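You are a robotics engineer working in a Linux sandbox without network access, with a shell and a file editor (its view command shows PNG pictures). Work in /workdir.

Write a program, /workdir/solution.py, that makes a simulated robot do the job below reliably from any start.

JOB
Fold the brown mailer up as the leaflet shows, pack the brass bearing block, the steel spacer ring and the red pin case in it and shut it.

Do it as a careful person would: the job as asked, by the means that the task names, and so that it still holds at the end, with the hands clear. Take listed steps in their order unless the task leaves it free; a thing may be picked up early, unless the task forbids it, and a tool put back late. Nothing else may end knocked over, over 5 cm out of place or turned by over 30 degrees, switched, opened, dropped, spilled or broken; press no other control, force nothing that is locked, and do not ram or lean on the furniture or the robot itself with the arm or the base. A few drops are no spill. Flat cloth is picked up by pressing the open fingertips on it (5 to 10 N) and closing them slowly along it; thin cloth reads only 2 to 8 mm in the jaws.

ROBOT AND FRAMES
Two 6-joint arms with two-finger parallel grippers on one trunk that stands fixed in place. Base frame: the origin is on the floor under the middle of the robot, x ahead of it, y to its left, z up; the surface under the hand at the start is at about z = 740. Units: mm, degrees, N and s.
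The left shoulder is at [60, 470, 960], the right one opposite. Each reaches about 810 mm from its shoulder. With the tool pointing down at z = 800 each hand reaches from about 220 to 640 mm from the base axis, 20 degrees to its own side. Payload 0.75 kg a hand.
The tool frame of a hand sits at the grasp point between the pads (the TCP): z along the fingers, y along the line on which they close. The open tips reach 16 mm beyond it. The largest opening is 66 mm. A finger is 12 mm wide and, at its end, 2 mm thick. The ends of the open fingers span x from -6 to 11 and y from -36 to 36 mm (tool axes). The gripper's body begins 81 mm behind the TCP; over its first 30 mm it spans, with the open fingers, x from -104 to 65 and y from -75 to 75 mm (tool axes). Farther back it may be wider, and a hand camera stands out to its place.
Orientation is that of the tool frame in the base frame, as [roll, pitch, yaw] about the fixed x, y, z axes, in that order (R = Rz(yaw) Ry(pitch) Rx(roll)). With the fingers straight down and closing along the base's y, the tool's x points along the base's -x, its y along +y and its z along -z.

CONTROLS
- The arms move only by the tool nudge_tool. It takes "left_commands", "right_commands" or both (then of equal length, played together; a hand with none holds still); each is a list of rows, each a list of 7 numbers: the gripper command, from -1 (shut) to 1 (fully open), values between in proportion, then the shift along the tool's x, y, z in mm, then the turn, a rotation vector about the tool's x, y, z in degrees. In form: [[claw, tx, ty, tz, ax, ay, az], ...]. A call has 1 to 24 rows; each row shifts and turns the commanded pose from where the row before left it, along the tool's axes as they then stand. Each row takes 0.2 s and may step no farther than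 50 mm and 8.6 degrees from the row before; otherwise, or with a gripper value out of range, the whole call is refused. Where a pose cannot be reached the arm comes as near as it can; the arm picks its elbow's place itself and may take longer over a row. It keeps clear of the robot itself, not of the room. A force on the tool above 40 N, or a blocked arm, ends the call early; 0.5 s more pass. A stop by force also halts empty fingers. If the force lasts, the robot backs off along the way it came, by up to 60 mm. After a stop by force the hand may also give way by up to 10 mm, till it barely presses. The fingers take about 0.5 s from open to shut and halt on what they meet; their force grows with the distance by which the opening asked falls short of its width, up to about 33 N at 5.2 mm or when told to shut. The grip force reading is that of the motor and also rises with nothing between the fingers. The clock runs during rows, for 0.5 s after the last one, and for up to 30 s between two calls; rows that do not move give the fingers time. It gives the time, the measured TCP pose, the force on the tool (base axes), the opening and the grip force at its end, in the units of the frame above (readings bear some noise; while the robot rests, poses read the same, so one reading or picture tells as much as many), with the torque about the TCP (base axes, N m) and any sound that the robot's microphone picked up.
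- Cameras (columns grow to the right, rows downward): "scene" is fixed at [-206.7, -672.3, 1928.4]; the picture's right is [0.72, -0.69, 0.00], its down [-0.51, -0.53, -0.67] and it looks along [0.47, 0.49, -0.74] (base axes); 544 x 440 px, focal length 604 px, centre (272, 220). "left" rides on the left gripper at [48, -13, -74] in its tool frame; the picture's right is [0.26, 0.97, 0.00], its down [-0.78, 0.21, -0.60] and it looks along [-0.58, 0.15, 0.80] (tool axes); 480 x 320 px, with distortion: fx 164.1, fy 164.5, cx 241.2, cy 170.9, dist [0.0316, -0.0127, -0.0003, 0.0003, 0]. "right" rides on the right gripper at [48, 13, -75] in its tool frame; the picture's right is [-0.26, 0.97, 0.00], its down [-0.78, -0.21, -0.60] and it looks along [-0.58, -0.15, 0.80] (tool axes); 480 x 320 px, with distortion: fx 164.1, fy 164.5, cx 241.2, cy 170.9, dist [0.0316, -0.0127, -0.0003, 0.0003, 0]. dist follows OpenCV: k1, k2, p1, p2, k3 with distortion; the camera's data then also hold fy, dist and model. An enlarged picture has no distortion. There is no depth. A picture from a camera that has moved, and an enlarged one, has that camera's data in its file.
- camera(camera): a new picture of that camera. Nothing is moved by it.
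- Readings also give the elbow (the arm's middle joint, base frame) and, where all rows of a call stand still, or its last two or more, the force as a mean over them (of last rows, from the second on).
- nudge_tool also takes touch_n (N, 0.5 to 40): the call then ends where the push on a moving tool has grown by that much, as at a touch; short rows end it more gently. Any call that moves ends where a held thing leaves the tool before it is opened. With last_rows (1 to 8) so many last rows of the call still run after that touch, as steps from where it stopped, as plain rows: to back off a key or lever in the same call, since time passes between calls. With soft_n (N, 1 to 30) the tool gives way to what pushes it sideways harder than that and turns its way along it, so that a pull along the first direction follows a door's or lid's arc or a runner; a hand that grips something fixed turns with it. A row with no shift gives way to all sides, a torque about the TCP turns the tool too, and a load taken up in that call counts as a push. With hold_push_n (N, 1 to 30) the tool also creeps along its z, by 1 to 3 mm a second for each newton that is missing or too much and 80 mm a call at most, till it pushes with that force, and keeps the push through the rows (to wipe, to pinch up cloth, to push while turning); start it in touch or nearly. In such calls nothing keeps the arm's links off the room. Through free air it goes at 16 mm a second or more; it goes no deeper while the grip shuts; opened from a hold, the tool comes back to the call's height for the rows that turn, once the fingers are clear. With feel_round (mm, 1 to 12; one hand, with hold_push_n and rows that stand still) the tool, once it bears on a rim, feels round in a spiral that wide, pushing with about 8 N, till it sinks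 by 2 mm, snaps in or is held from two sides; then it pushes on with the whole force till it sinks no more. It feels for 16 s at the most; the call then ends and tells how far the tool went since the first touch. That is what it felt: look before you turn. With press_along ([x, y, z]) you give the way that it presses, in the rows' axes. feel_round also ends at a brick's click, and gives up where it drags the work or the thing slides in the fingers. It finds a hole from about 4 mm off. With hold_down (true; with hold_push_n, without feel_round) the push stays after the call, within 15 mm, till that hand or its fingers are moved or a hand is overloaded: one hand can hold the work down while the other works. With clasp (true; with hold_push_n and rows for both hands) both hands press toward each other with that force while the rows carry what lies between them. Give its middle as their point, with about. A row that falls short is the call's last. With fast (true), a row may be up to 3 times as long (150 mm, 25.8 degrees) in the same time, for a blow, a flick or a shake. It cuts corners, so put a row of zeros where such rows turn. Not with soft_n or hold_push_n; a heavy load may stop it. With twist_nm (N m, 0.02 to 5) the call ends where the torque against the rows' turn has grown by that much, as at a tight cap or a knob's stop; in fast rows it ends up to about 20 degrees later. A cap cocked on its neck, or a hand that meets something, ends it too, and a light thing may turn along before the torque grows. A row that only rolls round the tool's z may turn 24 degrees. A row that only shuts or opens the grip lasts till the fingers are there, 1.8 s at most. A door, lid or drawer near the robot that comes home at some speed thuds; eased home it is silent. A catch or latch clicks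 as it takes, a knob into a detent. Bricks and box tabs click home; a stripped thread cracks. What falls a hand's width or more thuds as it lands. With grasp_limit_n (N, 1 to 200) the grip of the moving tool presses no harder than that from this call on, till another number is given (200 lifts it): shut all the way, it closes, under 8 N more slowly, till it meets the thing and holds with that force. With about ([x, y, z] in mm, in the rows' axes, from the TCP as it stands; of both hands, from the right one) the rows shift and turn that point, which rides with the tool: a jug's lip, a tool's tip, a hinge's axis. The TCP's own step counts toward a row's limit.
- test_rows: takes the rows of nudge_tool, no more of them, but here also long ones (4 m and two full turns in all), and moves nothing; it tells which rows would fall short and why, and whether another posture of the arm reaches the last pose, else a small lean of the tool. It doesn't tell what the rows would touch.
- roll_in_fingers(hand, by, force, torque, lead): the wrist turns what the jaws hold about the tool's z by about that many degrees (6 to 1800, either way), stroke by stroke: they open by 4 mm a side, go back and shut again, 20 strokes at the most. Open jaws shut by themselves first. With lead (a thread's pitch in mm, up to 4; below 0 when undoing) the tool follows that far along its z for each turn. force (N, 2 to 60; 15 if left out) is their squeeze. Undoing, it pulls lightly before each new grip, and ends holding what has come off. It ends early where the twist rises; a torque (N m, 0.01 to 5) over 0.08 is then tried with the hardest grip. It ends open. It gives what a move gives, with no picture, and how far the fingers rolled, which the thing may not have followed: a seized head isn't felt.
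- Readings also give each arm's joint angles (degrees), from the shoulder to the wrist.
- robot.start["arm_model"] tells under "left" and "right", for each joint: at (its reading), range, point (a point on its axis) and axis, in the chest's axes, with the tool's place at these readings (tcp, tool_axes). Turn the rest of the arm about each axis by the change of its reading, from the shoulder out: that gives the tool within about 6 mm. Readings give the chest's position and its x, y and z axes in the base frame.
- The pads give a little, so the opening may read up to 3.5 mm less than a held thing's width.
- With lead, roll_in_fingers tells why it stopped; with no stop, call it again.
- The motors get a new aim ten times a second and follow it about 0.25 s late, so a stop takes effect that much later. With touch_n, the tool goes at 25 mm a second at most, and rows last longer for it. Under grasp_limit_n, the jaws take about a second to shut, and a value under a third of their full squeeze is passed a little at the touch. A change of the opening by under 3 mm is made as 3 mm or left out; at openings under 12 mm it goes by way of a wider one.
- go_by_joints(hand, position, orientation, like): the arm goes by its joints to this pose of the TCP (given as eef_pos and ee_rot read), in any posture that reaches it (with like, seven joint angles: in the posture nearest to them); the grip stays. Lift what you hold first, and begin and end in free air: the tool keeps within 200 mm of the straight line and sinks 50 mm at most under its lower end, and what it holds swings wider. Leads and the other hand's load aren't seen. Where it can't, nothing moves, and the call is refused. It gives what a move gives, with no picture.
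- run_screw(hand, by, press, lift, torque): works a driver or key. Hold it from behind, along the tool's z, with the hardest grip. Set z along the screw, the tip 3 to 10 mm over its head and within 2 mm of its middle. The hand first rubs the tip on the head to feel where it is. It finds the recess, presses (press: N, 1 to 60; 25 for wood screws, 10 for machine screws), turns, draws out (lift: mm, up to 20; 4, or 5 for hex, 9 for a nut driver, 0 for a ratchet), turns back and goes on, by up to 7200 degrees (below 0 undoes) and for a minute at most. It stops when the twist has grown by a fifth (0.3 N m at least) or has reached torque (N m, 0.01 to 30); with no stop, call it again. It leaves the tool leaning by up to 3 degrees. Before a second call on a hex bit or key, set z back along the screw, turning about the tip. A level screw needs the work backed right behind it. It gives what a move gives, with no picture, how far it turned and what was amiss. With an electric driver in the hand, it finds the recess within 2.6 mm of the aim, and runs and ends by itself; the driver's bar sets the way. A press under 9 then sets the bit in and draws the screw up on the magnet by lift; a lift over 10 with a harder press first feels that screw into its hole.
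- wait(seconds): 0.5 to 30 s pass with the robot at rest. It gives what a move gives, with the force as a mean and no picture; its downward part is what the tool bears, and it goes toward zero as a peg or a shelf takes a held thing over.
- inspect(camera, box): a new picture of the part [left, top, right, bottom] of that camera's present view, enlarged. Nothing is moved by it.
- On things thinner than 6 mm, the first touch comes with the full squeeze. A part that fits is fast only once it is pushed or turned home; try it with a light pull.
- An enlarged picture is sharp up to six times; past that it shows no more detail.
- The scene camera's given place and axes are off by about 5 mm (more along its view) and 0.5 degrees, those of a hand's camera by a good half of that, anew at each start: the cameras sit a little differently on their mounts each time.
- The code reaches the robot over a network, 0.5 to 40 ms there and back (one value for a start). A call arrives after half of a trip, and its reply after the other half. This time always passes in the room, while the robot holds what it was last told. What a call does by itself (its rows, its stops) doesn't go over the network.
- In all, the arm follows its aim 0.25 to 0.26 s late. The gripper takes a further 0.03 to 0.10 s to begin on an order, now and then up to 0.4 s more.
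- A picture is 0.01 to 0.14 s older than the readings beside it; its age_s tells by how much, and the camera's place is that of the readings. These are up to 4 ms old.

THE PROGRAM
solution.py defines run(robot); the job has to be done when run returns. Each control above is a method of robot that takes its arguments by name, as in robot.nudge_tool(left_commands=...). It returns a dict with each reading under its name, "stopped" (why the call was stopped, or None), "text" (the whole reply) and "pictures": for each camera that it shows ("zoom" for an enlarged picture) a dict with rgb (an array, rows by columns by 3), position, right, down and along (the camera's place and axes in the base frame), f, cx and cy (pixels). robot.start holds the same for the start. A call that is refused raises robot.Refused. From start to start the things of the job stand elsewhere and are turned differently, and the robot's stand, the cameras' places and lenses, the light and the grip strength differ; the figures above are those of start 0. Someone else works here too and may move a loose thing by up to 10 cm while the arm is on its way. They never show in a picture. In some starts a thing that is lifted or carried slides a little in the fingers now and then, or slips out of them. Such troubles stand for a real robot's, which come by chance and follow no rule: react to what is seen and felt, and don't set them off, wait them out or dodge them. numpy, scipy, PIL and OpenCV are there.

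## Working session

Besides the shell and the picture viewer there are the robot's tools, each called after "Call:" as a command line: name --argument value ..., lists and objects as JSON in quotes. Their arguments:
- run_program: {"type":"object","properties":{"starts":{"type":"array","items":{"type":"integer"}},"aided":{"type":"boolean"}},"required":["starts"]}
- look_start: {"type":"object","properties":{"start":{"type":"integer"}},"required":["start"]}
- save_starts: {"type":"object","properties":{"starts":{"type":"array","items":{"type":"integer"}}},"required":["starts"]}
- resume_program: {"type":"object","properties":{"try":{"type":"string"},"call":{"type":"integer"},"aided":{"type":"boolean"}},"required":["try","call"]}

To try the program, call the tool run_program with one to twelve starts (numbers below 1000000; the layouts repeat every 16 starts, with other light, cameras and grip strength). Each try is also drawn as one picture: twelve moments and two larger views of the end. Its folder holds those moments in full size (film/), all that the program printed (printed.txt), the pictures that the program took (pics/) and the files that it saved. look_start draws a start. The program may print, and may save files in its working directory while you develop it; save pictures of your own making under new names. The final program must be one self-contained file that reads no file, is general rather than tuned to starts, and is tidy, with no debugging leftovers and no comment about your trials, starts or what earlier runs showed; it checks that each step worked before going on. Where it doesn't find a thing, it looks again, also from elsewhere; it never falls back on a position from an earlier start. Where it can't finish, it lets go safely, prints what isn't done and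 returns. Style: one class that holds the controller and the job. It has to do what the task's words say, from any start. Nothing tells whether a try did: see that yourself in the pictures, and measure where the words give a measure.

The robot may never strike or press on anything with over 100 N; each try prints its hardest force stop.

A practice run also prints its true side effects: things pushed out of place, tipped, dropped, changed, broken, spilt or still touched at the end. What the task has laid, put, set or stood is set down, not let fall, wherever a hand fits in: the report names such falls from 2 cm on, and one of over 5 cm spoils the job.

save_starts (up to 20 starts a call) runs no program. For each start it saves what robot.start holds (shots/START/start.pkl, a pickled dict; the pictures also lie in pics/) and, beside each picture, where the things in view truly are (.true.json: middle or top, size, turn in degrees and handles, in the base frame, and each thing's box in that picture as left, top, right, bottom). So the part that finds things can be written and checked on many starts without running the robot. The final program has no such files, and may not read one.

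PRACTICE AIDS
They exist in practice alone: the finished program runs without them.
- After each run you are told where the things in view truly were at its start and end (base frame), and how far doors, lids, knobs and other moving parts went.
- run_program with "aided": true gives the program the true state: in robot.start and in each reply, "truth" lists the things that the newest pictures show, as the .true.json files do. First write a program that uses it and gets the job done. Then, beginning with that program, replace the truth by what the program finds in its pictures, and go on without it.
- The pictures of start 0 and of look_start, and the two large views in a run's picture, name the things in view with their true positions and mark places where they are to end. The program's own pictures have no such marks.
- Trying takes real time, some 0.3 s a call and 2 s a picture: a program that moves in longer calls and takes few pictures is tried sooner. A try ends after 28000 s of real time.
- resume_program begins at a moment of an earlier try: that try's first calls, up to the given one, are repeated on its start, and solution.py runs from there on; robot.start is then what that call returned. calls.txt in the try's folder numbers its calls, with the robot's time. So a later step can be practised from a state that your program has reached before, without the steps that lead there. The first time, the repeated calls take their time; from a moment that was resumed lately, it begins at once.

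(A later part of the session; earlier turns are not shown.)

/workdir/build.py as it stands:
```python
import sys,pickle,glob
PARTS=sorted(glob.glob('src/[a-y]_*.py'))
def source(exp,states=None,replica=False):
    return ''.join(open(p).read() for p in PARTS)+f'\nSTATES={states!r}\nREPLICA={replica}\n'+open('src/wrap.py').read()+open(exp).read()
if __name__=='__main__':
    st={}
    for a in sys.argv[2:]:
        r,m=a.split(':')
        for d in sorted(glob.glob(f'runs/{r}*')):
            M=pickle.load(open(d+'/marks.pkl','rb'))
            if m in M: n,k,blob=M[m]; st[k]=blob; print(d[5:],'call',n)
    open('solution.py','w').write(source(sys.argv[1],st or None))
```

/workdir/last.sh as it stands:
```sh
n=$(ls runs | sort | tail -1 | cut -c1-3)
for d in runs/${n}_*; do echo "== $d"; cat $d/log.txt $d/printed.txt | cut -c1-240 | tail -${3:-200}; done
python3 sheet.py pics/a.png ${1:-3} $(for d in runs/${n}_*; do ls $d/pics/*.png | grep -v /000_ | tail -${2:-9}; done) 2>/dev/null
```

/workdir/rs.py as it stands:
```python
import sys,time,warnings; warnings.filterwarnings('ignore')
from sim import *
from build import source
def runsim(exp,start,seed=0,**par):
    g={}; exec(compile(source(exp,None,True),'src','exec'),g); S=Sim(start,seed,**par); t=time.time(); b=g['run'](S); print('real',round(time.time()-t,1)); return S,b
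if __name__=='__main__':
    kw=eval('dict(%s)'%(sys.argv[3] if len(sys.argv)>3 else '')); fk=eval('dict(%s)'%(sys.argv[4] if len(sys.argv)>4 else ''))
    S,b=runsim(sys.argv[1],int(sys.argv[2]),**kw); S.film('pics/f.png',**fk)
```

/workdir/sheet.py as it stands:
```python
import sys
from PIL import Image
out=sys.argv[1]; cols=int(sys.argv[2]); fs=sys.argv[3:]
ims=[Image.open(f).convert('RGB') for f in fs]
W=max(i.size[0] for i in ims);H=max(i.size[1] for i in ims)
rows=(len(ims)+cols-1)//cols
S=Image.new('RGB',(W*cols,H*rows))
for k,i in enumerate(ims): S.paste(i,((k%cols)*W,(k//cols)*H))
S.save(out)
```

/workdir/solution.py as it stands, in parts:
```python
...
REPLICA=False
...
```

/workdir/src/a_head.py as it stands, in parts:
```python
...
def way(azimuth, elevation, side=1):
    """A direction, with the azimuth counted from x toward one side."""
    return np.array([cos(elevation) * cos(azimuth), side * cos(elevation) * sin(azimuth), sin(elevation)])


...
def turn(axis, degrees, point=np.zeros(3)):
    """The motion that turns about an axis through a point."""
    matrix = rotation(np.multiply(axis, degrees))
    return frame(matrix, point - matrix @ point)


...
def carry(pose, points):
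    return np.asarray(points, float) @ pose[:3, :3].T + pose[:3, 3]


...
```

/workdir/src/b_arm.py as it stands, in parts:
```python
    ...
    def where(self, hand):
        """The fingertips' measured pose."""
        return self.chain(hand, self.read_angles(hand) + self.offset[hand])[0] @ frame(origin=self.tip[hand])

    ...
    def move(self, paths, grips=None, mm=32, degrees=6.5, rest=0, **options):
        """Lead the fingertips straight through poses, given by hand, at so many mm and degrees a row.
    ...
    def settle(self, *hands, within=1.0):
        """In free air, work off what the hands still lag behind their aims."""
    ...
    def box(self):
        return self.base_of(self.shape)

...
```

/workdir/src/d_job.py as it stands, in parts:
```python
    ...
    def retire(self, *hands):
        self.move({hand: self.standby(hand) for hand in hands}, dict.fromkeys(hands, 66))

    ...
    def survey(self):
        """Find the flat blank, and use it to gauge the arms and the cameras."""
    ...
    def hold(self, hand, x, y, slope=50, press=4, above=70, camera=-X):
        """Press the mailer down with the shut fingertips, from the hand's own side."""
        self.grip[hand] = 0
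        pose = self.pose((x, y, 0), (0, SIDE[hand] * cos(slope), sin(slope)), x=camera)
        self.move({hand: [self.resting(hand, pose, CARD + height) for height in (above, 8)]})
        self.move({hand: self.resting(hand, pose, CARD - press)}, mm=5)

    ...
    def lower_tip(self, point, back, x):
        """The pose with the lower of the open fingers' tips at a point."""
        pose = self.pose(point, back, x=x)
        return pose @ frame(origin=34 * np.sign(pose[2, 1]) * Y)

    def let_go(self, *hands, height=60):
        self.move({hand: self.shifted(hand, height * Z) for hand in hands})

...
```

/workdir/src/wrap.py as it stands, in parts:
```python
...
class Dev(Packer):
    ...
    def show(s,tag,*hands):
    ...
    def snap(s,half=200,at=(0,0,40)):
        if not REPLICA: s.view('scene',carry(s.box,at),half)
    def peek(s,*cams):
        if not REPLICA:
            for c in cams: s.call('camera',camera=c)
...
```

Call:
resume_program --try "016_start0" --call 49 --aided true

```text
start 0: the program ran to its end; ended at 104 s after 25 calls; force stops 0; side effects: none; picture: runs/017_start0/film.png
truly, at the start (base frame, mm): brown mailer middle [324.0, 143.0, 741.0], turned -124.0 degrees; brass bearing block middle [541.0, -389.0, 748.0], turned 105.0 degrees; brown mailer inside top [327.0, 141.0, 743.0], turned -124.0 degrees; steel spacer ring middle [658.0, 450.0, 748.0], turned 159.0 degrees; red pin case middle [645.0, 238.0, 749.0], turned -63.0 degrees; brown mailer right back ear middle [331.0, -26.0, 741.0], turned to 0.0 degrees (shut 90.0, open 0.0); brown mailer right lid wing middle [423.0, -76.0, 741.0], turned to 0.0 degrees (shut 90.0, open 0.0); brown mailer right outer wall middle [242.0, 23.0, 741.0],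 turned to -0.0 degrees (shut 90.0, open 0.0); brown mailer back wall middle [409.0, 85.0, 741.0], turned to -0.0 degrees (shut 90.0, open 0.0); brown mailer right wall top middle [219.0, -9.0, 741.0], turned to 0.0 degrees (shut 90.0, open 0.0); brown mailer lid middle [492.0, 28.0, 741.0], turned to -0.0 degrees (shut 90.0, open 0.0); brown mailer right inner wall middle [197.0, -42.0, 741.0], turned to 0.0 degrees (shut 90.0, open 0.0); brown mailer left front ear middle [316.0, 312.0, 741.0], turned to -0.0 degrees (shut 90.0, open 0.0); brown mailer left outer wall middle [406.0, 263.0, 741.0], turned to 0.0 degrees (shut 90.0, open 0.0); brown mailer left wall top middle [428.0, 296.0, 741.0], turned to 0.0 degrees (shut 90.0, open 0.0); brown mailer left inner wall middle [450.0, 328.0, 741.0], turned to 0.0 degrees (shut 90.0, open 0.0)
truly, at the end (base frame, mm): brown mailer middle [275.0, 34.0, 741.0], turned -98.0 degrees; brass bearing block middle [541.0, -389.0, 748.0], turned 105.0 degrees; brown mailer inside top [279.0, 34.0, 743.0], turned -98.0 degrees; steel spacer ring middle [658.0, 450.0, 748.0], turned 159.0 degrees; red pin case middle [645.0, 238.0, 749.0], turned -63.0 degrees; brown mailer left inner wall middle [305.0, 256.0, 741.0], turned to 0.0 degrees (shut 90.0, open 0.0); brown mailer left wall top middle [300.0, 218.0, 741.0], turned to -0.0 degrees (shut 90.0, open 0.0); brown mailer right inner wall middle [245.0, -188.0, 742.0], turned to 0.0 degrees (shut 90.0, open 0.0); brown mailer right wall top middle [251.0, -149.0, 742.0], turned to 0.4 degrees (shut 90.0, open 0.0); brown mailer left outer wall middle [294.0, 178.0, 742.0], turned to 0.0 degrees (shut 90.0, open 0.0); brown mailer right back ear middle [358.0, -113.0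, 742.0], turned to 0.0 degrees (shut 90.0, open 0.0); brown mailer right outer wall middle [256.0, -109.0, 741.0], turned to -0.0 degrees (shut 90.0, open 0.0); brown mailer left back ear middle [394.0, 155.0, 742.0], turned to 0.0 degrees (shut 90.0, open 0.0); brown mailer left front ear middle [192.0, 182.0, 742.0], turned to 0.1 degrees (shut 90.0, open 0.0); brown mailer right lid wing middle [462.0, -116.0, 742.0], turned to 0.0 degrees (shut 90.0, open 0.0); brown mailer right front ear middle [156.0, -86.0, 742.0], turned to 0.0 degrees (shut 90.0, open 0.0)
truly, parts that move: brown mailer right back ear turns from 90 (shut) to 0 (open) degrees: 0 at the start, 0 to 0 on the way, 0 at the end; brown mailer right lid wing turns from 90 (shut) to 0 (open) degrees: 0 at the start, 0 to 0.1 on the way, 0 at the end; brown mailer right outer wall turns from 90 (shut) to 0 (open) degrees: -0 at the start, -0 to -0 on the way, -0 at the end; brown mailer back wall turns from 90 (shut) to 0 (open) degrees: -0 at the start, -0 to -0 on the way, 0 at the end; brown mailer right wall top turns from 90 (shut) to 0 (open) degrees: 0 at the start, 0 to 0.4 on the way, 0.4 at the end; brown mailer lid turns from 90 (shut) to 0 (open) degrees: -0 at the start, -0 to -0 on the way, -0 at the end; brown mailer right inner wall turns from 90 (shut) to 0 (open) degrees: 0 at the start, 0 to 0 on the way, 0 at the end; brown mailer left front ear turns from 90 (shut) to 0 (open) degrees: -0 at the start, -0 to 0.2 on the way, 0.1 at the end
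```

```bash
cd /workdir && bash last.sh 3 6
```

```text
== runs/017_start0
 54 scoop     l[225 126 38] e[2.6 0.6 0.8] f[0 0 -6] r[-11 -61  6] e[1.5 8.8 10.6] f[-1 -3 11] box(1,1,-2) 
 55 25        l[194 102 95] e[-0.3 -1.4 1.4] f[8 -3 -6] r[-10 -61  6] e[1.8 9.5 11. ] f[-1 -4 10] box(1,1,-2) 
 56 96        l[19 92 154] e[1.2 -0.7 2.5] f[5 1 -7] r[-10 -61  6] e[1.8 9.5 11. ] f[0 -3 11] box(1,2,-2) 
 58 rest      l[180 189 108] e[-0.5 1.9 -2. ] f[-6 -2 5] r[-10 -61  6] e[1.8 9.5 11. ] f[-1 -4 10] box(1,2,-2) 
 63 under     l[215 123 58] e[-1.3 -2.4 1.2] f[-10  2  5] r[-8 -142  5] e[4.  8.2 10.5] f[-3 -6 18] box(2,4,-2) 
 64 80        l[89 59 115] e[-1.4 -1.1 1.9] f[1 0 -5] r[-8 -142  5] e[3.9 8.2 10.1] f[-3 -7 19] box(2,4,-2) 
 65 145       l[-13 45 63] e[0.4 0.1 1. ] f[7 -5 -6] r[-8 -141  5] e[4.4 8.8 10.4] f[-4 -7 19] box(2,4,-2) 
 69 done      l[139 221 110] e[0.4 0.9 1.3] f[9 0 -7] r[-9 -148  55] e[2.9 1.6 0.3] f[3 3 -7] box(2,4,-2) 
 73 fit x 278(+3~0) y 35(+1~0) yaw -7(+1~0) B -0(-0~1) lid 0(+0~1)
MARK B 74 t 104.4
time 104.4
```

```bash
cd /workdir && cat dev/e1.py dev/e2.py; ls runs; for r in 004 005 006 007 008; do echo == $r; cat runs/${r}_*/log.txt 2>/dev/null| cut -c1-200 | head -24; done | head -90
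```

```text
def run(b):
    b.cmd={h:np.array(v) for h,v in CMD.items()}; b.g={'left':1,'right':-1}; b.n=92; b.scene(); b.truebox()
    z=[0,-cd(35),-sd(35)]
    R=axes(z,x=[-1,0,0]); sgn=-np.sign(R[2,1]); off=(0,34*sgn,0)
    P=lambda y,h: b.pose([4,y-4,h+5],z,x=[-1,0,0],off=off)
    zr=[0,sd(25),-cd(25)]
    b.go(right=[b.shift('right',[0,0,15]),b.pose([0,-75,20],zr,x=[-1,0,0]),b.pose([0,-75,1],zr,x=[-1,0,0])]); b.show('hold',['right'])
    A=lambda a,r=130: P(108.3+r*cd(a),r*sd(a))
    b.go(left=[A(t) for t in np.linspace(5,95,6)],mm=40); b.show('a95',['left'],off)
    b.wait(1); b.show('w1',[]); b.wait(6); b.show('wait',[])
    b.go(left=[A(70),A(45,140),A(45,220)],mm=45); b.show('rest',[])
    z=[0,-cd(45),-sd(45)]
    A=lambda a,r=65: b.pose([0,108.3+r*cd(a)+4*sd(a)-4,r*sd(a)+1.5-4*cd(a)+4],z,x=[-1,0,0])
    b.go(left=[b.pose([0,320,60],z,x=[-1,0,0]),b.pose([0,270,30],z,x=[-1,0,0])],gl=-1,mm=45)
    b.go(left=[A(25,125),A(50,120),A(80,110),A(110,90),A(135,70)],mm=40); b.show('a135',['left'])
    for a in (155,170,180,184):
        b.go(left=A(a)); b.show(f'a{a}',['left'])
    b.zoom([0,60,30],150)
    b.go(left=[A(150,75),A(120,100),A(90,120),A(45,140)],mm=40); b.show('back',['left'])
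def run(b):
    rng=np.random.default_rng(int(b.mt['centre'][0])); b.box=mk(np.eye(3),[0,0,740.]); pics=[]
    b.jump('left',b.pose([300,500,280],[0,0,-1],x=[-1,0,0])); b.jump('right',b.pose([300,-500,280],[0,0,-1],x=[-1,0,0])); b.scene()
    c=np.array(b.mt['centre'][:2]+[0.]); b.zoom(c+[90,0,0],290)
    for k in range(16):
        W={}
        for h,s in (('left',1),('right',-1)):
            e=rng.uniform(35,85); az=rng.uniform(-35,25); ro=rng.uniform(-25,25)
            z=np.array([cd(e)*sd(az)*-1,-s*cd(e)*cd(az),-sd(e)])
            T=b.pose([rng.uniform(320,450),s*rng.uniform(110,260),rng.uniform(75,150)],z,x=[-1,0,0]); T[:3,:3]=T[:3,:3]@rz(ro); W[h]=T
        b.go(**W,mm=40,deg=8); b.go(**{h:b.shift(h,rng.normal(0,9,3)) for h in W})
        if k<12: b.hand('left'); b.hand('right')
002_start0
003_start3
004_start3
005_start14
006_start14
007_start14
008_start14
009_start14
010_start14
011_start14
011_start21
011_start43
012_start0
012_start2
012_start3
013_start2
014_start2
015_start0
016_start0
017_start0
== 004
== 005
== 006
every row is in reach
 11 hold     r:tip[ -0.7 -23.2   2.7] e[-0.7 -3.2 -1.8] f[-2 -5 10] box[1 1 1] y-92 t0 
e 80
 21 down     l:tip[  0.6 263.6   0.2] e[-3.4  4.5 -2.7] f[-3  4  7] box[0 0 1] y-92 t0 
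 23 in       l:tip[  0.7 263.7   0.3] e[-3.4  8.6 -4.1] f[-4  7  4] box[0 0 1] y-92 t0 
 24 in       l:tip[  0.8 263.5   0.3] e[-3.3 12.4 -4.1] f[-7 11  8] box[0 1 1] y-92 t0 
 25 in       l:tip[  0.7 263.8   0.3] e[-3.4 16.7 -4.1] f[-8 13 11] box[0 1 1] y-92 t0 
 26 in       l:tip[  1.4 260.9   0.4] e[-2.7 17.8 -4. ] f[-8 13 11] box[0 1 1] y-92 t0 
 27 up       l:tip[  1.3 260.7   0.6] e[-2.8 18.6 -7.8] f[-5 12  1] box[0 1 1] y-92 t0 
 28 up       l:tip[  1.3 260.8   1.7] e[ -2.8  19.7 -10.7] f[-2 10 -1] box[0 1 1] y-92 t0 
 29 up       l:tip[  1.4 260.7   2.4] e[ -2.7  20.6 -14. ] f[ 1  9 -6] box[0 1 1] y-92 t0 lO1
 30 up       l:tip[  1.5 260.5   6.5] e[ -2.6  21.4 -13.9] f[ 2  8 -6] box[0 1 1] y-92 t0 lO2
 31 out      l:tip[  0.3 281.2  22.8] e[-3.8  2.1 -7.6] f[ 5 -4 -5] box[0 1 1] y-92 t0 lT1 lI1
e 65
 41 down     l:tip[  0.7 264.1   0.6] e[-2.8  3.7 -1. ] f[-3  2  8] box[0 0 1] y-92 t0 lT1 lI1
 43 in       l:tip[  0.7 264.2   0.6] e[-2.8  7.7 -2.6] f[-5  7  6] box[0 0 1] y-92 t0 lT1 lI1
 44 in       l:tip[  0.8 263.8   0.6] e[-2.7 11.3 -2.5] f[-8 11 11] box[0 0 1] y-92 t0 lT1 lI1
 45 in       l:tip[  1.  263.8   0.6] e[-2.5 15.3 -2.5] f[-11  15  16] box[0 0 1] y-92 t0 lT1 lI1
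 46 in       l:tip[  0.8 263.6   0.4] e[-2.7 19.2 -2.8] f[-14  20  19] box[0 0 1] y-92 t0 lT1 lI1
 47 up       l:tip[  1.3 258.5   1. ] e[-2.2 15.1 -6.2] f[-6 11  2] box[ 0 -1  1] y-92 t0 lT1 lI1
 48 up       l:tip[  1.4 258.5   1.2] e[ -2.1  16.  -10. ] f[-2  9 -3] box[ 0 -1  1] y-92 t0 lT1 lI1
 49 up       l:tip[  1.3 258.5   1.9] e[ -2.2  17.  -13.3] f[ 1  8 -7] box[ 0 -1  1] y-92 t0 lT1 lI1
 50 up       l:tip[  1.2 258.2   5.9] e[ -2.3  17.8 -13.2] f[ 1  7 -8] box[ 0 -1  1] y-92 t0 lO2 lT1 lI1
 51 out      l:tip[ -0.3 282.   21.4] e[-3.8  1.5 -7.8] f[ 5 -3 -6] box[ 0 -1  1] y-92 t0 lT1 lI1
== 007
 94 a20      l:tip[  0.3 231.5  39.5] e[-3.7  5.  -9.9] f[ 4  0 -8] box[1 0 1] y-92 t0 lO14 lT7 lI6
 95 back     l:tip[ -1.5 235.4   8.6] e[-5.5  1.3 -3.2] f[-5  1  5] box[1 0 1] y-92 t0 lO5 lT4 lI4
 96 a45      l:tip[ -0.5 203.9  85.3] e[ -4.5   7.7 -11.6] f[ 1  1 -7] box[1 0 1] y-92 t0 lO37 lT7 lI6
 97 back     l:tip[ -0.5 234.1  14.5] e[-4.5  0.3 -1.9] f[ 0 -1  3] box[1 0 1] y-92 t0 lO13 lT1 lI1
 98 a70      l:tip[  0.7 156.  112.4] e[ -3.3   7.3 -14.7] f[ 0  3 -5] box[1 0 1] y-92 t0 lO64 lT6 lI5
 99 back     l:tip[  1.7 229.   37.2] e[-2.3 -0.9 -1.5] f[ 2 -2  3] box[1 0 1] y-92 t0 lO27 lT1 lI1
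100 a95      l:tip[  1.7 101.9 126.2] e[-2.3  8.9 -8.3] f[-6  6  3] box[1 0 1] y-92 t0 lO91 lT4 lI4
101 back     l:tip[  1.5 217.8  67.8] e[-2.5  1.  -2.2] f[ 1 -1  3] box[1 0 1] y-92 t0 lO40 lT1 lI1
102 a120     l:tip[  2.5  47.9 109.5] e[-1.5  8.6 -8.1] f[-5  6  2] box[1 0 1] y-92 t0 lO117 lT4 lI3
103 back     l:tip[  2.1 188.7  98.8] e[-1.9  0.8 -5.8] f[ 3 -2  0] box[1 0 1] y-92 t0 lO55 lT1 lI1
104 wait     box[1 0 1] y-92 t0 lO55 lT1 lI1
== 008
 94 hold     r:tip[ -2.5 -74.8   2.9] e[-2.5  0.2 -1.1] f[1 2 6] box[ 0 -2  2] y-92 t0 lO5 lT2 lI2
 95 a110     l:tip[ -0.2  68.1 117.6] e[-4.2  8.3 -9.5] f[-5  6  3] box[ 0 -1  1] y-92 t0 lO105 lT6 lI6
 96 back     l:tip[  2.7 180.3 138.7] e[-1.3 -0.9 -9.1] f[ 6 -4 -4] box[ 0 -1  1] y-92 t0 lO48 lT1 lI1
 98 a135     l:tip[-2.9 67.1 47.1] e[-2.9  5.9 -7.2] f[-4  5  4] box[ 0 -1  1] y-92 t0 lO34 lT-1 lI-1
 99 a150     l:tip[-2.2 55.3 34.1] e[-2.2  5.3 -7.4] f[-3  5  5] box[ 0 -1  1] y-92 t0 lO34 lT-1 lI-1
100 a160     l:tip[-2.1 51.3 23.8] e[-2.1  6.7 -7.7] f[-4  6  5] box[ 0 -1  1] y-92 t0 lO34 lT-1 lI-1
101 a170     l:tip[-2.1 47.7 12.5] e[-2.1  6.7 -8.2] f[-3  4  5] box[ 0 -1  1] y-92 t0 lO30 lT-1
102 a180     l:tip[-1.7 46.1  3.6] e[-1.7  6.8 -5.9] f[-5  6  8] box[ 0 -1  1] y-92 t0 lO23 lT-1
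103 a184     l:tip[-0.8 44.2  3.7] e[-0.8  5.  -1.3] f[-6 10 14] box[ 0 -1  1] y-92 t0 lO23 lT-1
105 back     l:tip[ -3.2 141.6  49.7] e[ -3.2   1.3 -10.1] f[ 5 -5 -5] box[ 0 -1  1] y-92 t0 lO34 lT-1 lI-1
```

```bash
cd /workdir && cat runs/006_*/log.txt | cut -c1-200 | tail -n +25; grep -n "" runs/006_*/calls.txt | sed -n 56,75p | cut -c1-300; ls runs/006_*/ runs/017_start0/film
```

```text
e 50
 60 down     l:tip[ -0.1 264.6   1.3] e[-5.4  3.9 -1.6] f[-6  4 10] box[0 0 1] y-92 t0 lT1 lI1
 62 in       l:tip[ -0.1 264.5   1.3] e[-5.4  7.8 -3.1] f[-7  7 10] box[0 0 1] y-92 t0 lT1 lI1
 63 in       l:tip[ -0.  264.4   1.2] e[-5.3 11.8 -3.1] f[-10  13  16] box[0 0 1] y-92 t0 lT1 lI1
 64 in       l:tip[  0.2 264.4   1.2] e[-5.  15.7 -3.2] f[-13  17  19] box[0 1 1] y-92 t0 lT1 lI1
 65 in       l:tip[  0.3 264.2   1.1] e[-4.9 19.5 -3.2] f[-14  22  23] box[0 1 1] y-92 t0 lT1 lI1
 66 up       l:tip[  2.9 255.4   2.8] e[-2.3 11.7 -5.5] f[-4  8  4] box[0 0 1] y-92 t0 lO2 lT2 lI1
 67 up       l:tip[  0.5 250.9   3.3] e[-4.8  8.2 -9. ] f[-2  3 -5] box[0 0 1] y-92 t0 lO3 lT2 lI2
 68 up       l:tip[ -0.4 250.3   5.5] e[ -5.6   8.6 -10.8] f[-1  3 -6] box[0 0 1] y-92 t0 lO4 lT2 lI2
 69 up       l:tip[ -0.2 248.3   8.9] e[ -5.4   7.7 -11.5] f[ 1  1 -8] box[0 0 1] y-92 t0 lO5 lT3 lI2
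 70 out      l:tip[  1.  280.   21.5] e[-4.2 -0.7 -8.8] f[ 5 -2 -6] box[0 0 1] y-92 t0 lT1 lI1
e 35
 79 down     l:tip[ -0.8 264.5   1.3] e[-4.8  3.5 -1.1] f[-6  7 14] box[0 0 1] y-92 t0 lT1 lI1
 81 in       l:tip[ -0.6 264.5   1.3] e[-4.6  7.5 -2.6] f[-7 11 11] box[0 0 1] y-92 t0 lT1 lI1
 82 in       l:tip[ -0.  264.1   1.6] e[-4.1 11.1 -2.3] f[-9 16 15] box[0 0 1] y-92 t0 lT1 lI1
 83 in       l:tip[  0.8 263.4   1.3] e[-3.3 14.4 -2.6] f[-11  20  17] box[0 0 1] y-92 t0 lT1 lI1
 84 in       l:tip[  2.9 262.    1.5] e[-1.1 17.  -2.4] f[-10  21  19] box[0 0 1] y-92 t0 lT1 lI1
 85 up       l:tip[ -0.3 248.2   1.8] e[-4.3  4.2 -6.1] f[-3  2  0] box[0 0 1] y-92 t0 lO2 lT2 lI2
 86 up       l:tip[ -1.1 247.6   2.5] e[-5.2  4.6 -9.4] f[ 1  2 -7] box[0 0 1] y-92 t0 lO2 lT2 lI2
 87 up       l:tip[ -0.9 246.5   6.4] e[-4.9  4.5 -9.4] f[ 1  2 -7] box[0 0 1] y-92 t0 lO4 lT2 lI2
 88 up       l:tip[  0.  245.5  10.8] e[-4.   4.5 -9.1] f[ 1  1 -8] box[0 0 1] y-92 t0 lO5 lT2 lI2
 89 out      l:tip[  0.8 281.6  22.4] e[-3.3  0.6 -7.5] f[ 4 -2 -7] box[0 0 1] y-92 t0 lT1 lI1
177.70871257781982 89 71.4
56:56 43.8 s nudge_tool
57:57 44.5 s nudge_tool
58:58 45.2 s nudge_tool
59:59 46.0 s nudge_tool
60:60 46.7 s nudge_tool
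61:61 47.4 s nudge_tool
62:62 48.2 s nudge_tool
63:63 48.9 s nudge_tool
64:64 49.6 s nudge_tool
65:65 50.4 s nudge_tool
66:66 51.1 s nudge_tool
67:67 51.9 s nudge_tool
68:68 52.7 s nudge_tool
69:69 53.4 s nudge_tool
70:70 54.1 s nudge_tool
71:71 54.9 s nudge_tool
72:72 55.6 s nudge_tool
73:73 55.6 s camera
74:74 56.6 s nudge_tool
75:75 57.7 s nudge_tool
runs/006_start14/:
calls.txt
film
film.png
log.pkl
log.txt
pics
printed.txt
solution.py

runs/017_start0/film:
00_37s.png
01_42s.png
02_48s.png
03_54s.png
04_54s.png
05_59s.png
06_72s.png
07_77s.png
08_84s.png
09_94s.png
10_100s.png
11_104s.png
```

```bash
cd /workdir && cat > dev/x4.py <<'E'
def experiment(b):
    if REPLICA: b.survey()
    b.peek('scene')
    b.hold("right", -12, -70, slope=45, press=9)
    def at(depth,height,slope=40): return b.lower_tip((222,161-depth,height+1),way(90,slope),-X)
    def sh(t):
        p=carry(np.linalg.inv(b.box)@b.where('left')@np.linalg.inv(b.aim['left']),b.box[:3,:3]@np.array(t)+b.box[:3,3]); b.show(f'{161-t[1]:.0f},{t[2]-1:.0f}>{161-p[1]:.1f},{p[2]-1:.1f}','left')
    def go(d,h,**k): b.move({'left':at(d,h)},**k); sh((222,161-d,h+1))
    b.move({'left':at(-12,70)},{'left':66}); go(-6,6); b.settle('left'); go(-6,6); b.peek('left')
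    go(-6,-2,mm=3); go(-6,-5,mm=3); b.peek('left')
    for d,h in ((4,-5),(14,-5),(16,-3),(18,-1),(18,1),(18,3),(18,6),(20,12),(24,20)):
        go(d,h,mm=4)
        if h in (-1,3,20): b.peek('left')
    b.snap(120,(222,150,10))
E
python3 rs.py dev/x4.py 0 "at=(280,0,0)" "az=180,el=5,half=60,at=(502,160,760),calls=(6,30),ends=True" | cut -c1-150; python3 build.py dev/x4.py 016:A
```

```text
  5 -6,6>-5.7,5.3 l[222 145 32] e[0.1 -0.3 -0.7] f[-13  6  6] q[20 47 88 69 51 -30] box(0,0,-0) 
        r_fing1>floor:9.0
  6 -6,6>-5.7,5.0 l[222 145 32] e[0.1 -0.3 -1. ] f[-13  6  6] q[20 47 88 69 51 -30] box(0,0,-0) 
        r_fing1>floor:3.7
  7 -6,-2>-5.6,-0.9 l[222 145 26] e[0.4 -0.4 1.1] f[-15  7  9] q[20 48 88 70 50 -31] box(0,0,-0) 
        r_fing1>floor:3.6 l_fing1>table:2.2
  8 -6,-5>-5.6,-0.9 l[223 145 26] e[0.7 -0.3 4.2] f[-17  8 12] q[20 48 88 70 51 -31] box(0,0,-0) 
        l_fing1>table:5.5 r_fing1>floor:3.3
  9 4,-5>-2.0,-0.9 l[228 141 26] e[5.8 6.2 4.2] f[-16 10 11] q[20 48 86 70 50 -30] box(0,0,-0) 
        l_fing1>table:15.4 r_fing1>floor:3.2
 10 14,-5>1.9,-0.8 l[232 137 26] e[9.7 12.2 4.2] f[-18 12 12] q[20 49 85 70 50 -28] box(1,0,-1) 
        l_fing1>table:14.8 r_fing1>floor:7.4 l_fing1>lw:3.3
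 11 16,-3>3.6,-0.8 l[233 136 26] e[10.9 12.4 2.2] f[-12  9  5] q[21 49 85 70 49 -28] box(2,-0,-1) 
        l_fing1>table:11.3 l_fing1>lw:3.8 r_fing1>floor:7.9
 12 18,-1>4.3,-0.8 l[233 135 26] e[11.2 13.6 0.1] f[-6 7 -1] q[21 49 85 69 49 -28] box(2,-0,-1) 
        l_fing1>table:3.5 l_fing1>lw:4.6 r_fing1>floor:7.0
 13 18,1>5.5,3.2 l[234 133 30] e[11.7 12.3 2. ] f[0 4 -5] q[21 48 85 69 49 -28] box(2,-0,-1) lw3
        l_fing1>table:2.1 l_fing1>lw:3.2 r_fing1>floor:6.8
 14 18,3>6.2,5.6 l[234 133 32] e[11.9 11.6 2.4] f[4 2 -5] q[21 48 85 69 49 -28] box(2,-0,-2) lw6
        l_fing1>lw:3.3 r_fing1>floor:6.8
 15 18,6>7.2,9.0 l[234 132 36] e[12.1 10.7 2.8] f[9 0 -6] q[21 48 85 69 49 -27] box(2,-1,-2) lw9
        l_fing1>lw:2.9 r_fing1>floor:6.7
 16 20,12>8.8,15.2 l[234 130 42] e[12.3 11.1 3.1] f[5 1 -5] q[21 47 85 68 49 -26] box(2,-1,-2) lw14
        l_fing1>lw:2.8 r_fing1>floor:5.5
 17 24,20>11.7,23.4 l[234 127 50] e[12.2 12.2 3.3] f[-4 5 -4] q[22 46 85 68 49 -25] box(2,-1,-2) lw22
        l_fing1>lw:3.2 r_fing1>floor:4.8
time 22.845000000000834
real 5.0
016_start0 call 49
```

Call:
resume_program --try "016_start0" --call 49 --aided true

```text
start 0: the program ran to its end; ended at 77 s after 26 calls; force stops 0; side effects: sample box is still touched; picture: runs/018_start0/film.png
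truly, at the start (base frame, mm): brown mailer middle [324.0, 143.0, 741.0], turned -124.0 degrees; brass bearing block middle [541.0, -389.0, 748.0], turned 105.0 degrees; brown mailer inside top [327.0, 141.0, 743.0], turned -124.0 degrees; steel spacer ring middle [658.0, 450.0, 748.0], turned 159.0 degrees; red pin case middle [645.0, 238.0, 749.0], turned -63.0 degrees; brown mailer right back ear middle [331.0, -26.0, 741.0], turned to 0.0 degrees (shut 90.0, open 0.0); brown mailer right lid wing middle [423.0, -76.0, 741.0], turned to 0.0 degrees (shut 90.0, open 0.0); brown mailer right outer wall middle [242.0, 23.0, 741.0], turned to -0.0 degrees (shut 90.0, open 0.0); brown mailer back wall middle [409.0, 85.0, 741.0], turned to -0.0 degrees (shut 90.0, open 0.0); brown mailer right wall top middle [219.0, -9.0, 741.0], turned to 0.0 degrees (shut 90.0, open 0.0); brown mailer lid middle [492.0, 28.0, 741.0], turned to -0.0 degrees (shut 90.0, open 0.0); brown mailer right inner wall middle [197.0, -42.0, 741.0], turned to 0.0 degrees (shut 90.0, open 0.0); brown mailer left front ear middle [316.0, 312.0, 741.0], turned to -0.0 degrees (shut 90.0, open 0.0); brown mailer left outer wall middle [406.0, 263.0, 741.0], turned to 0.0 degrees (shut 90.0, open 0.0); brown mailer left wall top middle [428.0, 296.0, 741.0], turned to 0.0 degrees (shut 90.0, open 0.0); brown mailer left inner wall middle [450.0, 328.0, 741.0], turned to 0.0 degrees (shut 90.0, open 0.0)
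truly, at the end (base frame, mm): brown mailer middle [276.0, 32.0, 741.0], turned -99.0 degrees; brass bearing block middle [541.0, -389.0, 748.0], turned 105.0 degrees; brown mailer inside top [280.0, 31.0, 743.0], turned -99.0 degrees; steel spacer ring middle [658.0, 450.0, 748.0], turned 159.0 degrees; red pin case middle [645.0, 238.0, 749.0], turned -63.0 degrees; brown mailer left lid wing middle [498.0, 123.0, 742.0], turned to -0.0 degrees (shut 90.0, open 0.0); brown mailer right outer wall middle [253.0, -111.0, 741.0], turned to 0.0 degrees (shut 90.0, open 0.0); brown mailer right wall top middle [247.0, -151.0, 742.0], turned to -0.0 degrees (shut 90.0, open 0.0); brown mailer right front ear middle [154.0, -85.0, 742.0], turned to 0.0 degrees (shut 90.0, open 0.0); brown mailer front wall middle [175.0, 48.0, 742.0], turned to 0.1 degrees (shut 90.0, open 0.0); brown mailer left back ear middle [398.0, 149.0, 742.0], turned to 0.1 degrees (shut 90.0, open 0.0); brown mailer back wall middle [378.0, 16.0, 742.0], turned to 0.0 degrees (shut 90.0, open 0.0); brown mailer right inner wall middle [241.0, -189.0, 742.0], turned to 0.0 degrees (shut 90.0, open 0.0); brown mailer lid middle [478.0, 0.0, 742.0], turned to -0.0 degrees (shut 90.0, open 0.0); brown mailer tuck flap middle [575.0, -16.0, 742.0], turned to 0.0 degrees (shut 90.0, open 0.0); brown mailer right lid wing middle [459.0, -123.0, 742.0], turned to 0.0 degrees (shut 90.0, open 0.0)
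truly, parts that move: brown mailer right back ear turns from 90 (shut) to 0 (open) degrees: 0 at the start, 0 to 0 on the way, 0 at the end; brown mailer right lid wing turns from 90 (shut) to 0 (open) degrees: 0 at the start, 0 to 0 on the way, 0 at the end; brown mailer right outer wall turns from 90 (shut) to 0 (open) degrees: -0 at the start, -0 to -0 on the way, 0 at the end; brown mailer back wall turns from 90 (shut) to 0 (open) degrees: -0 at the start, -0 to -0 on the way, 0 at the end; brown mailer right wall top turns from 90 (shut) to 0 (open) degrees: 0 at the start, 0 to 0 on the way, -0 at the end; brown mailer lid turns from 90 (shut) to 0 (open) degrees: -0 at the start, -0 to -0 on the way, -0 at the end; brown mailer right inner wall turns from 90 (shut) to 0 (open) degrees: 0 at the start, 0 to 0 on the way, 0 at the end; brown mailer left front ear turns from 90 (shut) to 0 (open) degrees: -0 at the start, -0 to 0.2 on the way, 0.2 at the end
```

```bash
cd /workdir && bash last.sh 3 6
```

```text
== runs/018_start0
 54 -6,6>-4.1,7.2 l[224 143 34] e[1.6 -1.8 1.2] f[-9 3 4] box(-1,2,-0) 
 58 -6,6>-6.4,8.4 l[224 146 35] e[2.1 0.4 2.4] f[11 -4 -6] box(-1,2,-0) 
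 60 -6,-2>-7.0,-1.1 l[222 146 26] e[0.1 1.1 0.9] f[-10  2  6] box(-1,2,-0) 
 61 -6,-5>-7.3,-1.6 l[223 147 26] e[0.5 1.4 3.5] f[-13  3  8] box(-1,2,-0) 
 63 4,-5>-4.7,-1.8 l[228 144 25] e[5.6 8.7 3.2] f[-9 4 4] box(-1,2,-0) 
 64 14,-5>7.6,-1.3 l[229 132 26] e[7. 6.5 3.8] f[-8 6 4] box(3,2,-3) 
 65 16,-3>9.0,0.4 l[230 130 27] e[8.2 7. 3.4] f[-8 5 2] box(3,2,-3) 
 66 18,-1>10.8,0.8 l[231 128 28] e[8.6 7.2 1.8] f[2 2 -5] box(3,2,-3) 
 68 18,1>18.4,5.9 l[228 121 33] e[6. -0.4 5. ] f[11 -2 -7] box(3,2,-3) 
 69 18,3>19.3,5.9 l[227 120 33] e[5.4 -1.3 3. ] f[10 -3 -6] box(3,2,-3) 
 71 18,6>18.4,8.2 l[225 121 35] e[2.9 -0.5 2.1] f[8 -1 -7] box(3,2,-3) 
 72 20,12>18.6,14.6 l[225 120 42] e[3.3 1.3 2.6] f[10 -3 -8] box(3,2,-3) 
 73 24,20>21.6,21.2 l[224 117 48] e[1.6 2.3 1. ] f[2 1 -5] box(3,2,-3) 
time 76.7
```

View /workdir/pics/a.png

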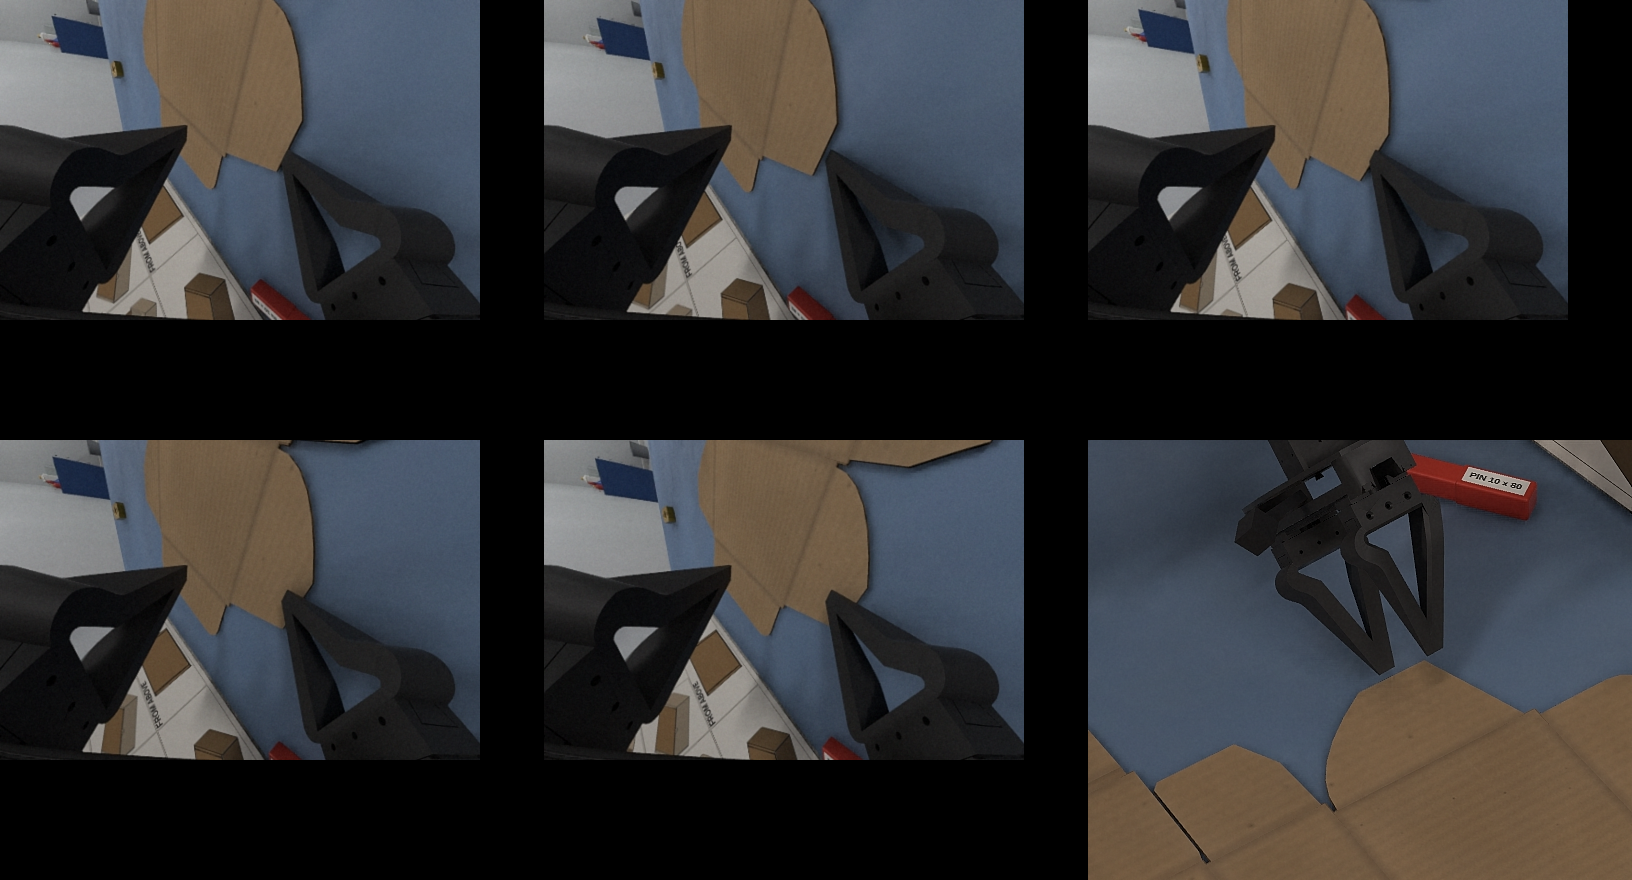

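```bash
cd /workdir
cat > dev/x4.py <<'E'
def experiment(b):
    if REPLICA: b.survey()
    b.peek('scene')
    b.hold("right", 40, -10, slope=50, press=12); b.show('hold','right')
    def at(depth,height,angle=0,slope=78): return b.box@turn(-Y,angle,66.5*X+Z)@np.linalg.inv(b.box)@b.lower_tip((218,161-depth,height),way(90,slope),-X)
    def go(*a,**k): b.move({'left':at(*a)},**k); b.show(str(a),'left')
    b.move({'left':[at(-10,70),at(-5,6)]},{'left':66}); b.settle('left'); b.peek('left')
    go(-5,-4,mm=3); go(10,-3,mm=4); go(10,1,mm=2); go(10,4,mm=2); b.peek('left')
    for a in (4,8,14,22,32,45,60): go(10+a/15,1,a,mm=8); b.peek('left') if a in (8,22,60) else 0
    go(-20,1,60); b.snap(200,(150,0,30)); b.show('free')
    b.let_go('right'); b.retire('left','right')
    b.hold("left", 215, -10, slope=50, press=10); b.show('hold','left')
    def at(depth,height,angle=0,slope=78): return b.box@turn(-X,angle,-97.3*Y+Z)@np.linalg.inv(b.box)@b.lower_tip((218,-161+depth,height),way(90,slope-angle*0,-1),-X)
    def go(*a,**k): b.move({'right':at(*a)},**k); b.show(str(a),'right')
    b.move({'right':[at(-10,70),at(-5,6)]},{'right':66}); b.settle('right'); b.peek('right')
    go(-5,-4,mm=3); go(10,-3,mm=4); go(10,1,mm=2); go(10,4,mm=2)
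    for a in (8,16,25,35): go(10,1,a,mm=4); b.peek('right') if a in (16,35) else 0
    go(-20,1,35); b.peek('right'); b.show('free')
E
python3 rs.py dev/x4.py 0 "at=(273,31,-6)" "az=200,el=15,half=260,at=(450,0,800),calls=(6,40),ends=True" | cut -c1-150; python3 build.py dev/x4.py 016:A
```

```text
  3 hold      r[42 -6 3] e[1.9 4.2 11.5] f[-7 -15 15] q[55 42 101 91 18 -24] box(0,1,-0) 
        r_fing1>floor:9.9
  8 (-5, -4)  l[218 133  7] e[-0.2 0.1 4. ] f[0 1 9] q[32 51 68 13 57 20] box(0,1,-0) 
        r_fing1>floor:6.8 l_fing1>table:5.4
  9 (10, -3)  l[221 130  7] e[2.6 11.8 2.7] f[-23 15  9] q[33 52 65 12 59 22] box(0,1,-0) 
        l_fing1>table:13.8 r_fing1>floor:5.6 l_fing1>lw:2.9
 10 (10, 1)   l[221 129  7] e[3.1 11.4 -1. ] f[-4 5 -4] q[33 52 65 12 59 22] box(0,1,-0) 
        l_fing1>table:5.8 l_fing1>lw:3.4 r_fing1>floor:10.3
 11 (10, 4)   l[222 128 13] e[4.4 10.1 1.7] f[-5 5 -4] q[33 52 65 12 59 22] box(1,1,-0) lw5
        l_fing1>lw:3.6 r_fing1>floor:11.1
 12 (10.266666666666667, 1, 4) l[223 126 21] e[5.7 8.5 2.4] f[18 -7 -3] q[34 48 70 10 53 22] box(1,1,-1) lw9
        l_fing1>lw:3.7 r_fing1>floor:10.7
 13 (10.533333333333333, 1, 8) l[221 124 32] e[5.6 7.1 2.9] f[17 -7 -3] q[35 45 75 9 47 23] box(1,1,-1) lid2 lw16
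        l_fing1>lw:1.6 r_fing1>floor:4.1
 14 (10.933333333333334, 1, 14) l[213 116 48] e[0.9 -0.8 3.3] f[15 -8 -3] q[37 40 83 5 40 26] box(1,1,-1) lw2
        l_fing1>lw:1.2 r_fing1>floor:8.1
 15 (11.466666666666667, 1, 22) l[205 116 67] e[0.8 -0.7 3. ] f[14 -8 -3] q[39 34 91 -3 30 33] box(1,1,-1) lw2
        r_fing1>floor:3.9
 16 (12.133333333333333, 1, 32) l[192 115 90] e[0.8 -0.5 2.6] f[13 -8 -2] q[43 27 102 -25 19 55] box(1,1,-1) lw2
        r_fing1>floor:3.9
 17 (13.0, 1, 45) l[169 114 115] e[0.7 -0.3 2.2] f[11 -9 -2] q[48 21 113 -85 18 115] box(1,1,-1) lw2
        r_fing1>floor:3.9
 18 (14.0, 1, 60) l[137 113 138] e[0.8 -0.3 1.9] f[8 -9 -4] q[56 19 124 -118 36 149] box(1,1,-1) lw2
        r_fing1>floor:3.9
 19 (-20, 1, 60) l[137 147 138] e[0.8 -0.4 1.8] f[7 -10 -5] q[52 16 130 -126 35 155] box(1,1,-1) lw2
        r_fing1>floor:3.9
 19 free      box(1,1,-1) lw2
 23 hold      l[217 -12  4] e[2.2 -1.9 9.9] f[-25 17 13] q[37 62 57 -132 -49 175] box(2,1,-1) lw2 MISS42
        r_fing1>floor:4.2 l_fing-1>lid:9.8
 28 (-5, -4)  r[218 -133  7] e[0.1 -0.  4. ] f[1 0 8] q[36 47 76 12 50 35] box(2,1,-1) lw2
        l_fing-1>lid:7.2 r_fing-1>table:7.4
 29 (10, -3)  r[220 -131  6] e[1.5 -13.6  2.2] f[-19 -21 11] q[36 49 73 10 53 38] box(2,1,-1) lw2
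        r_fing-1>table:14.5 l_fing-1>lid:5.7 r_fing-1>rw:4.5
 30 (10, 1)   r[221 -131  6] e[2.8 -12.9 -1.7] f[-5 -8 -4] q[36 49 73 10 53 38] box(2,1,-1) lw2
        r_fing-1>table:7.1 l_fing-1>lid:12.8 r_fing-1>rw:9.3
 31 (10, 4)   r[222 -130  12] e[4.2 -11.9  0.6] f[-5 -8 -4] q[36 48 73 10 53 38] box(3,0,-0) lw2 rw5
        l_fing-1>lid:8.9 r_fing-1>rw:5.9
 32 (10, 1, 8) r[223 -129  9] e[4.8 -12.  -2. ] f[-17 -20  3] q[39 52 64 3 62 44] box(3,0,-0) lw2 rw6
        l_fing-1>lid:6.8 r_fing-1>rw:5.1
 33 (10, 1, 16) r[223 -127  13] e[5.4 -12.  0. ] f[-20 -25  4] q[41 57 53 -3 74 49] box(3,0,-0) lw2 rw15
        l_fing-1>lid:5.6 r_fing-1>rw:5.0
 34 (10, 1, 25) r[224 -124  20] e[6. -11.  3.7] f[-32 -40  4] q[43 67 34 -9 91 51] box(3,0,-0) lw2 rw25
        l_fing-1>lid:5.8 r_fing-1>rw:6.0
STOPPED force 67 in row 2
Traceback (most recent call last):
  File "src", line 724, in run
  File "src", line 744, in experiment
  File "src", line 741, in go
  File "src", line 263, in move
Trouble: a move was stopped: force 67 in row 2

time 51.69000000000193
real 13.0
016_start0 call 49
```

```bash
cd /workdir && cat > dev/x4.py <<'E'
def experiment(b):
    if REPLICA: b.survey()
    b.peek('scene')
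    b.hold("right", 40, -10, slope=50, press=12); b.show('hold','right')
    def at(depth,height,angle=0,slope=75): return b.lower_tip(carry(turn(-Y,angle,66.5*X+Z),(218,161-depth,height)),way(90,slope-angle/3),-X)
    def go(*a,**k): b.move({'left':at(*a)},**k); b.show(str(np.round(a)),'left')
    b.move({'left':[at(-10,70),at(-5,6)]},{'left':66}); b.settle('left'); b.peek('left')
    go(-5,-4,mm=3); go(10,-3,mm=4); go(10,1,mm=2); go(10,4,mm=2); b.peek('left')
    for a in (4,8,14,22,35,55): go(10+a/10,1,a,mm=8); b.peek('left') if a in (8,22) else 0
    go(-20,1,55); b.snap(200,(150,0,30)); b.show('free')
    b.let_go('right'); b.retire('left','right')
    b.hold("left", 215, 0, slope=50, press=10); b.show('hold','left')
    def at(depth,height,angle=0,slope=75): return b.lower_tip(carry(turn(-X,angle,-97.3*Y+Z),(218,-161+depth,height)),way(90,slope,-1),-X)
    def go(*a,**k): b.move({'right':at(*a)},**k); b.show(str(a),'right')
    b.move({'right':[at(-10,70),at(-5,6)]},{'right':66}); b.settle('right'); b.peek('right')
    go(-5,-4,mm=3); go(10,-3,mm=4); go(10,1,mm=2); go(10,4,mm=2)
    for a in (8,16,25,35): go(10,1,a,mm=4); b.peek('right') if a in (16,35) else 0
    go(-20,1,35); b.peek('right'); b.show('free')
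E
python3 rs.py dev/x4.py 0 "at=(273,31,-6)" "az=200,el=15,half=260,at=(450,0,800),calls=(6,40),ends=True" | cut -c1-150 | grep -v "^    " | tail -14; python3 build.py dev/x4.py 016:A
```

```text
 18 free      box(1,1,-1) lw4
 22 hold      l[217 -2  3] e[2. -2.  9.5] f[-23 15 13] q[36 61 59 49 49 0] box(1,1,-1) lw4
 27 (-5, -4)  r[218 -133  9] e[0.2 -0.2 4. ] f[1 0 9] q[35 46 79 15 47 31] box(2,1,-1) lw4
 28 (10, -3)  r[220 -131  8] e[2.2 -12.5  2.3] f[-18 -20 11] q[35 47 75 14 50 34] box(2,1,-1) lw4
 29 (10, 1)   r[221 -130  8] e[3. -12.1 -1.4] f[-4 -7 -4] q[35 47 75 14 50 34] box(2,0,-1) lw4
 30 (10, 4)   r[222 -129  14] e[4.3 -11.2  0.7] f[-4 -7 -4] q[35 47 75 14 50 34] box(2,0,-0) lw4 rw5
 31 (10, 1, 8) r[223 -129  18] e[4.8 -11.1  1. ] f[-6 -9 -4] q[35 46 75 14 50 34] box(2,0,-0) lw4 rw9
 32 (10, 1, 16) r[223 -127  27] e[5.1 -10.8  2.1] f[-6 -9 -4] q[36 46 75 14 51 34] box(2,0,-0) lw4 rw17
 33 (10, 1, 25) r[224 -123  36] e[5.5 -10.2  3.8] f[-6 -9 -3] q[36 45 74 13 52 35] box(2,0,-0) lw4 rw26
 34 (10, 1, 35) r[224 -117  47] e[6. -8.9 6. ] f[-6 -9 -2] q[36 45 72 13 54 36] box(2,0,-0) lw4 rw36
 35 (-20, 1, 35) r[219 -132  64] e[1.2 0.8 6.5] f[13 12 -2] q[35 40 78 14 53 33] box(2,0,-0) lw4 rw12
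 35 free      box(2,0,-0) lw4 rw12
time 51.06000000000191
real 17.1
016_start0 call 49
```

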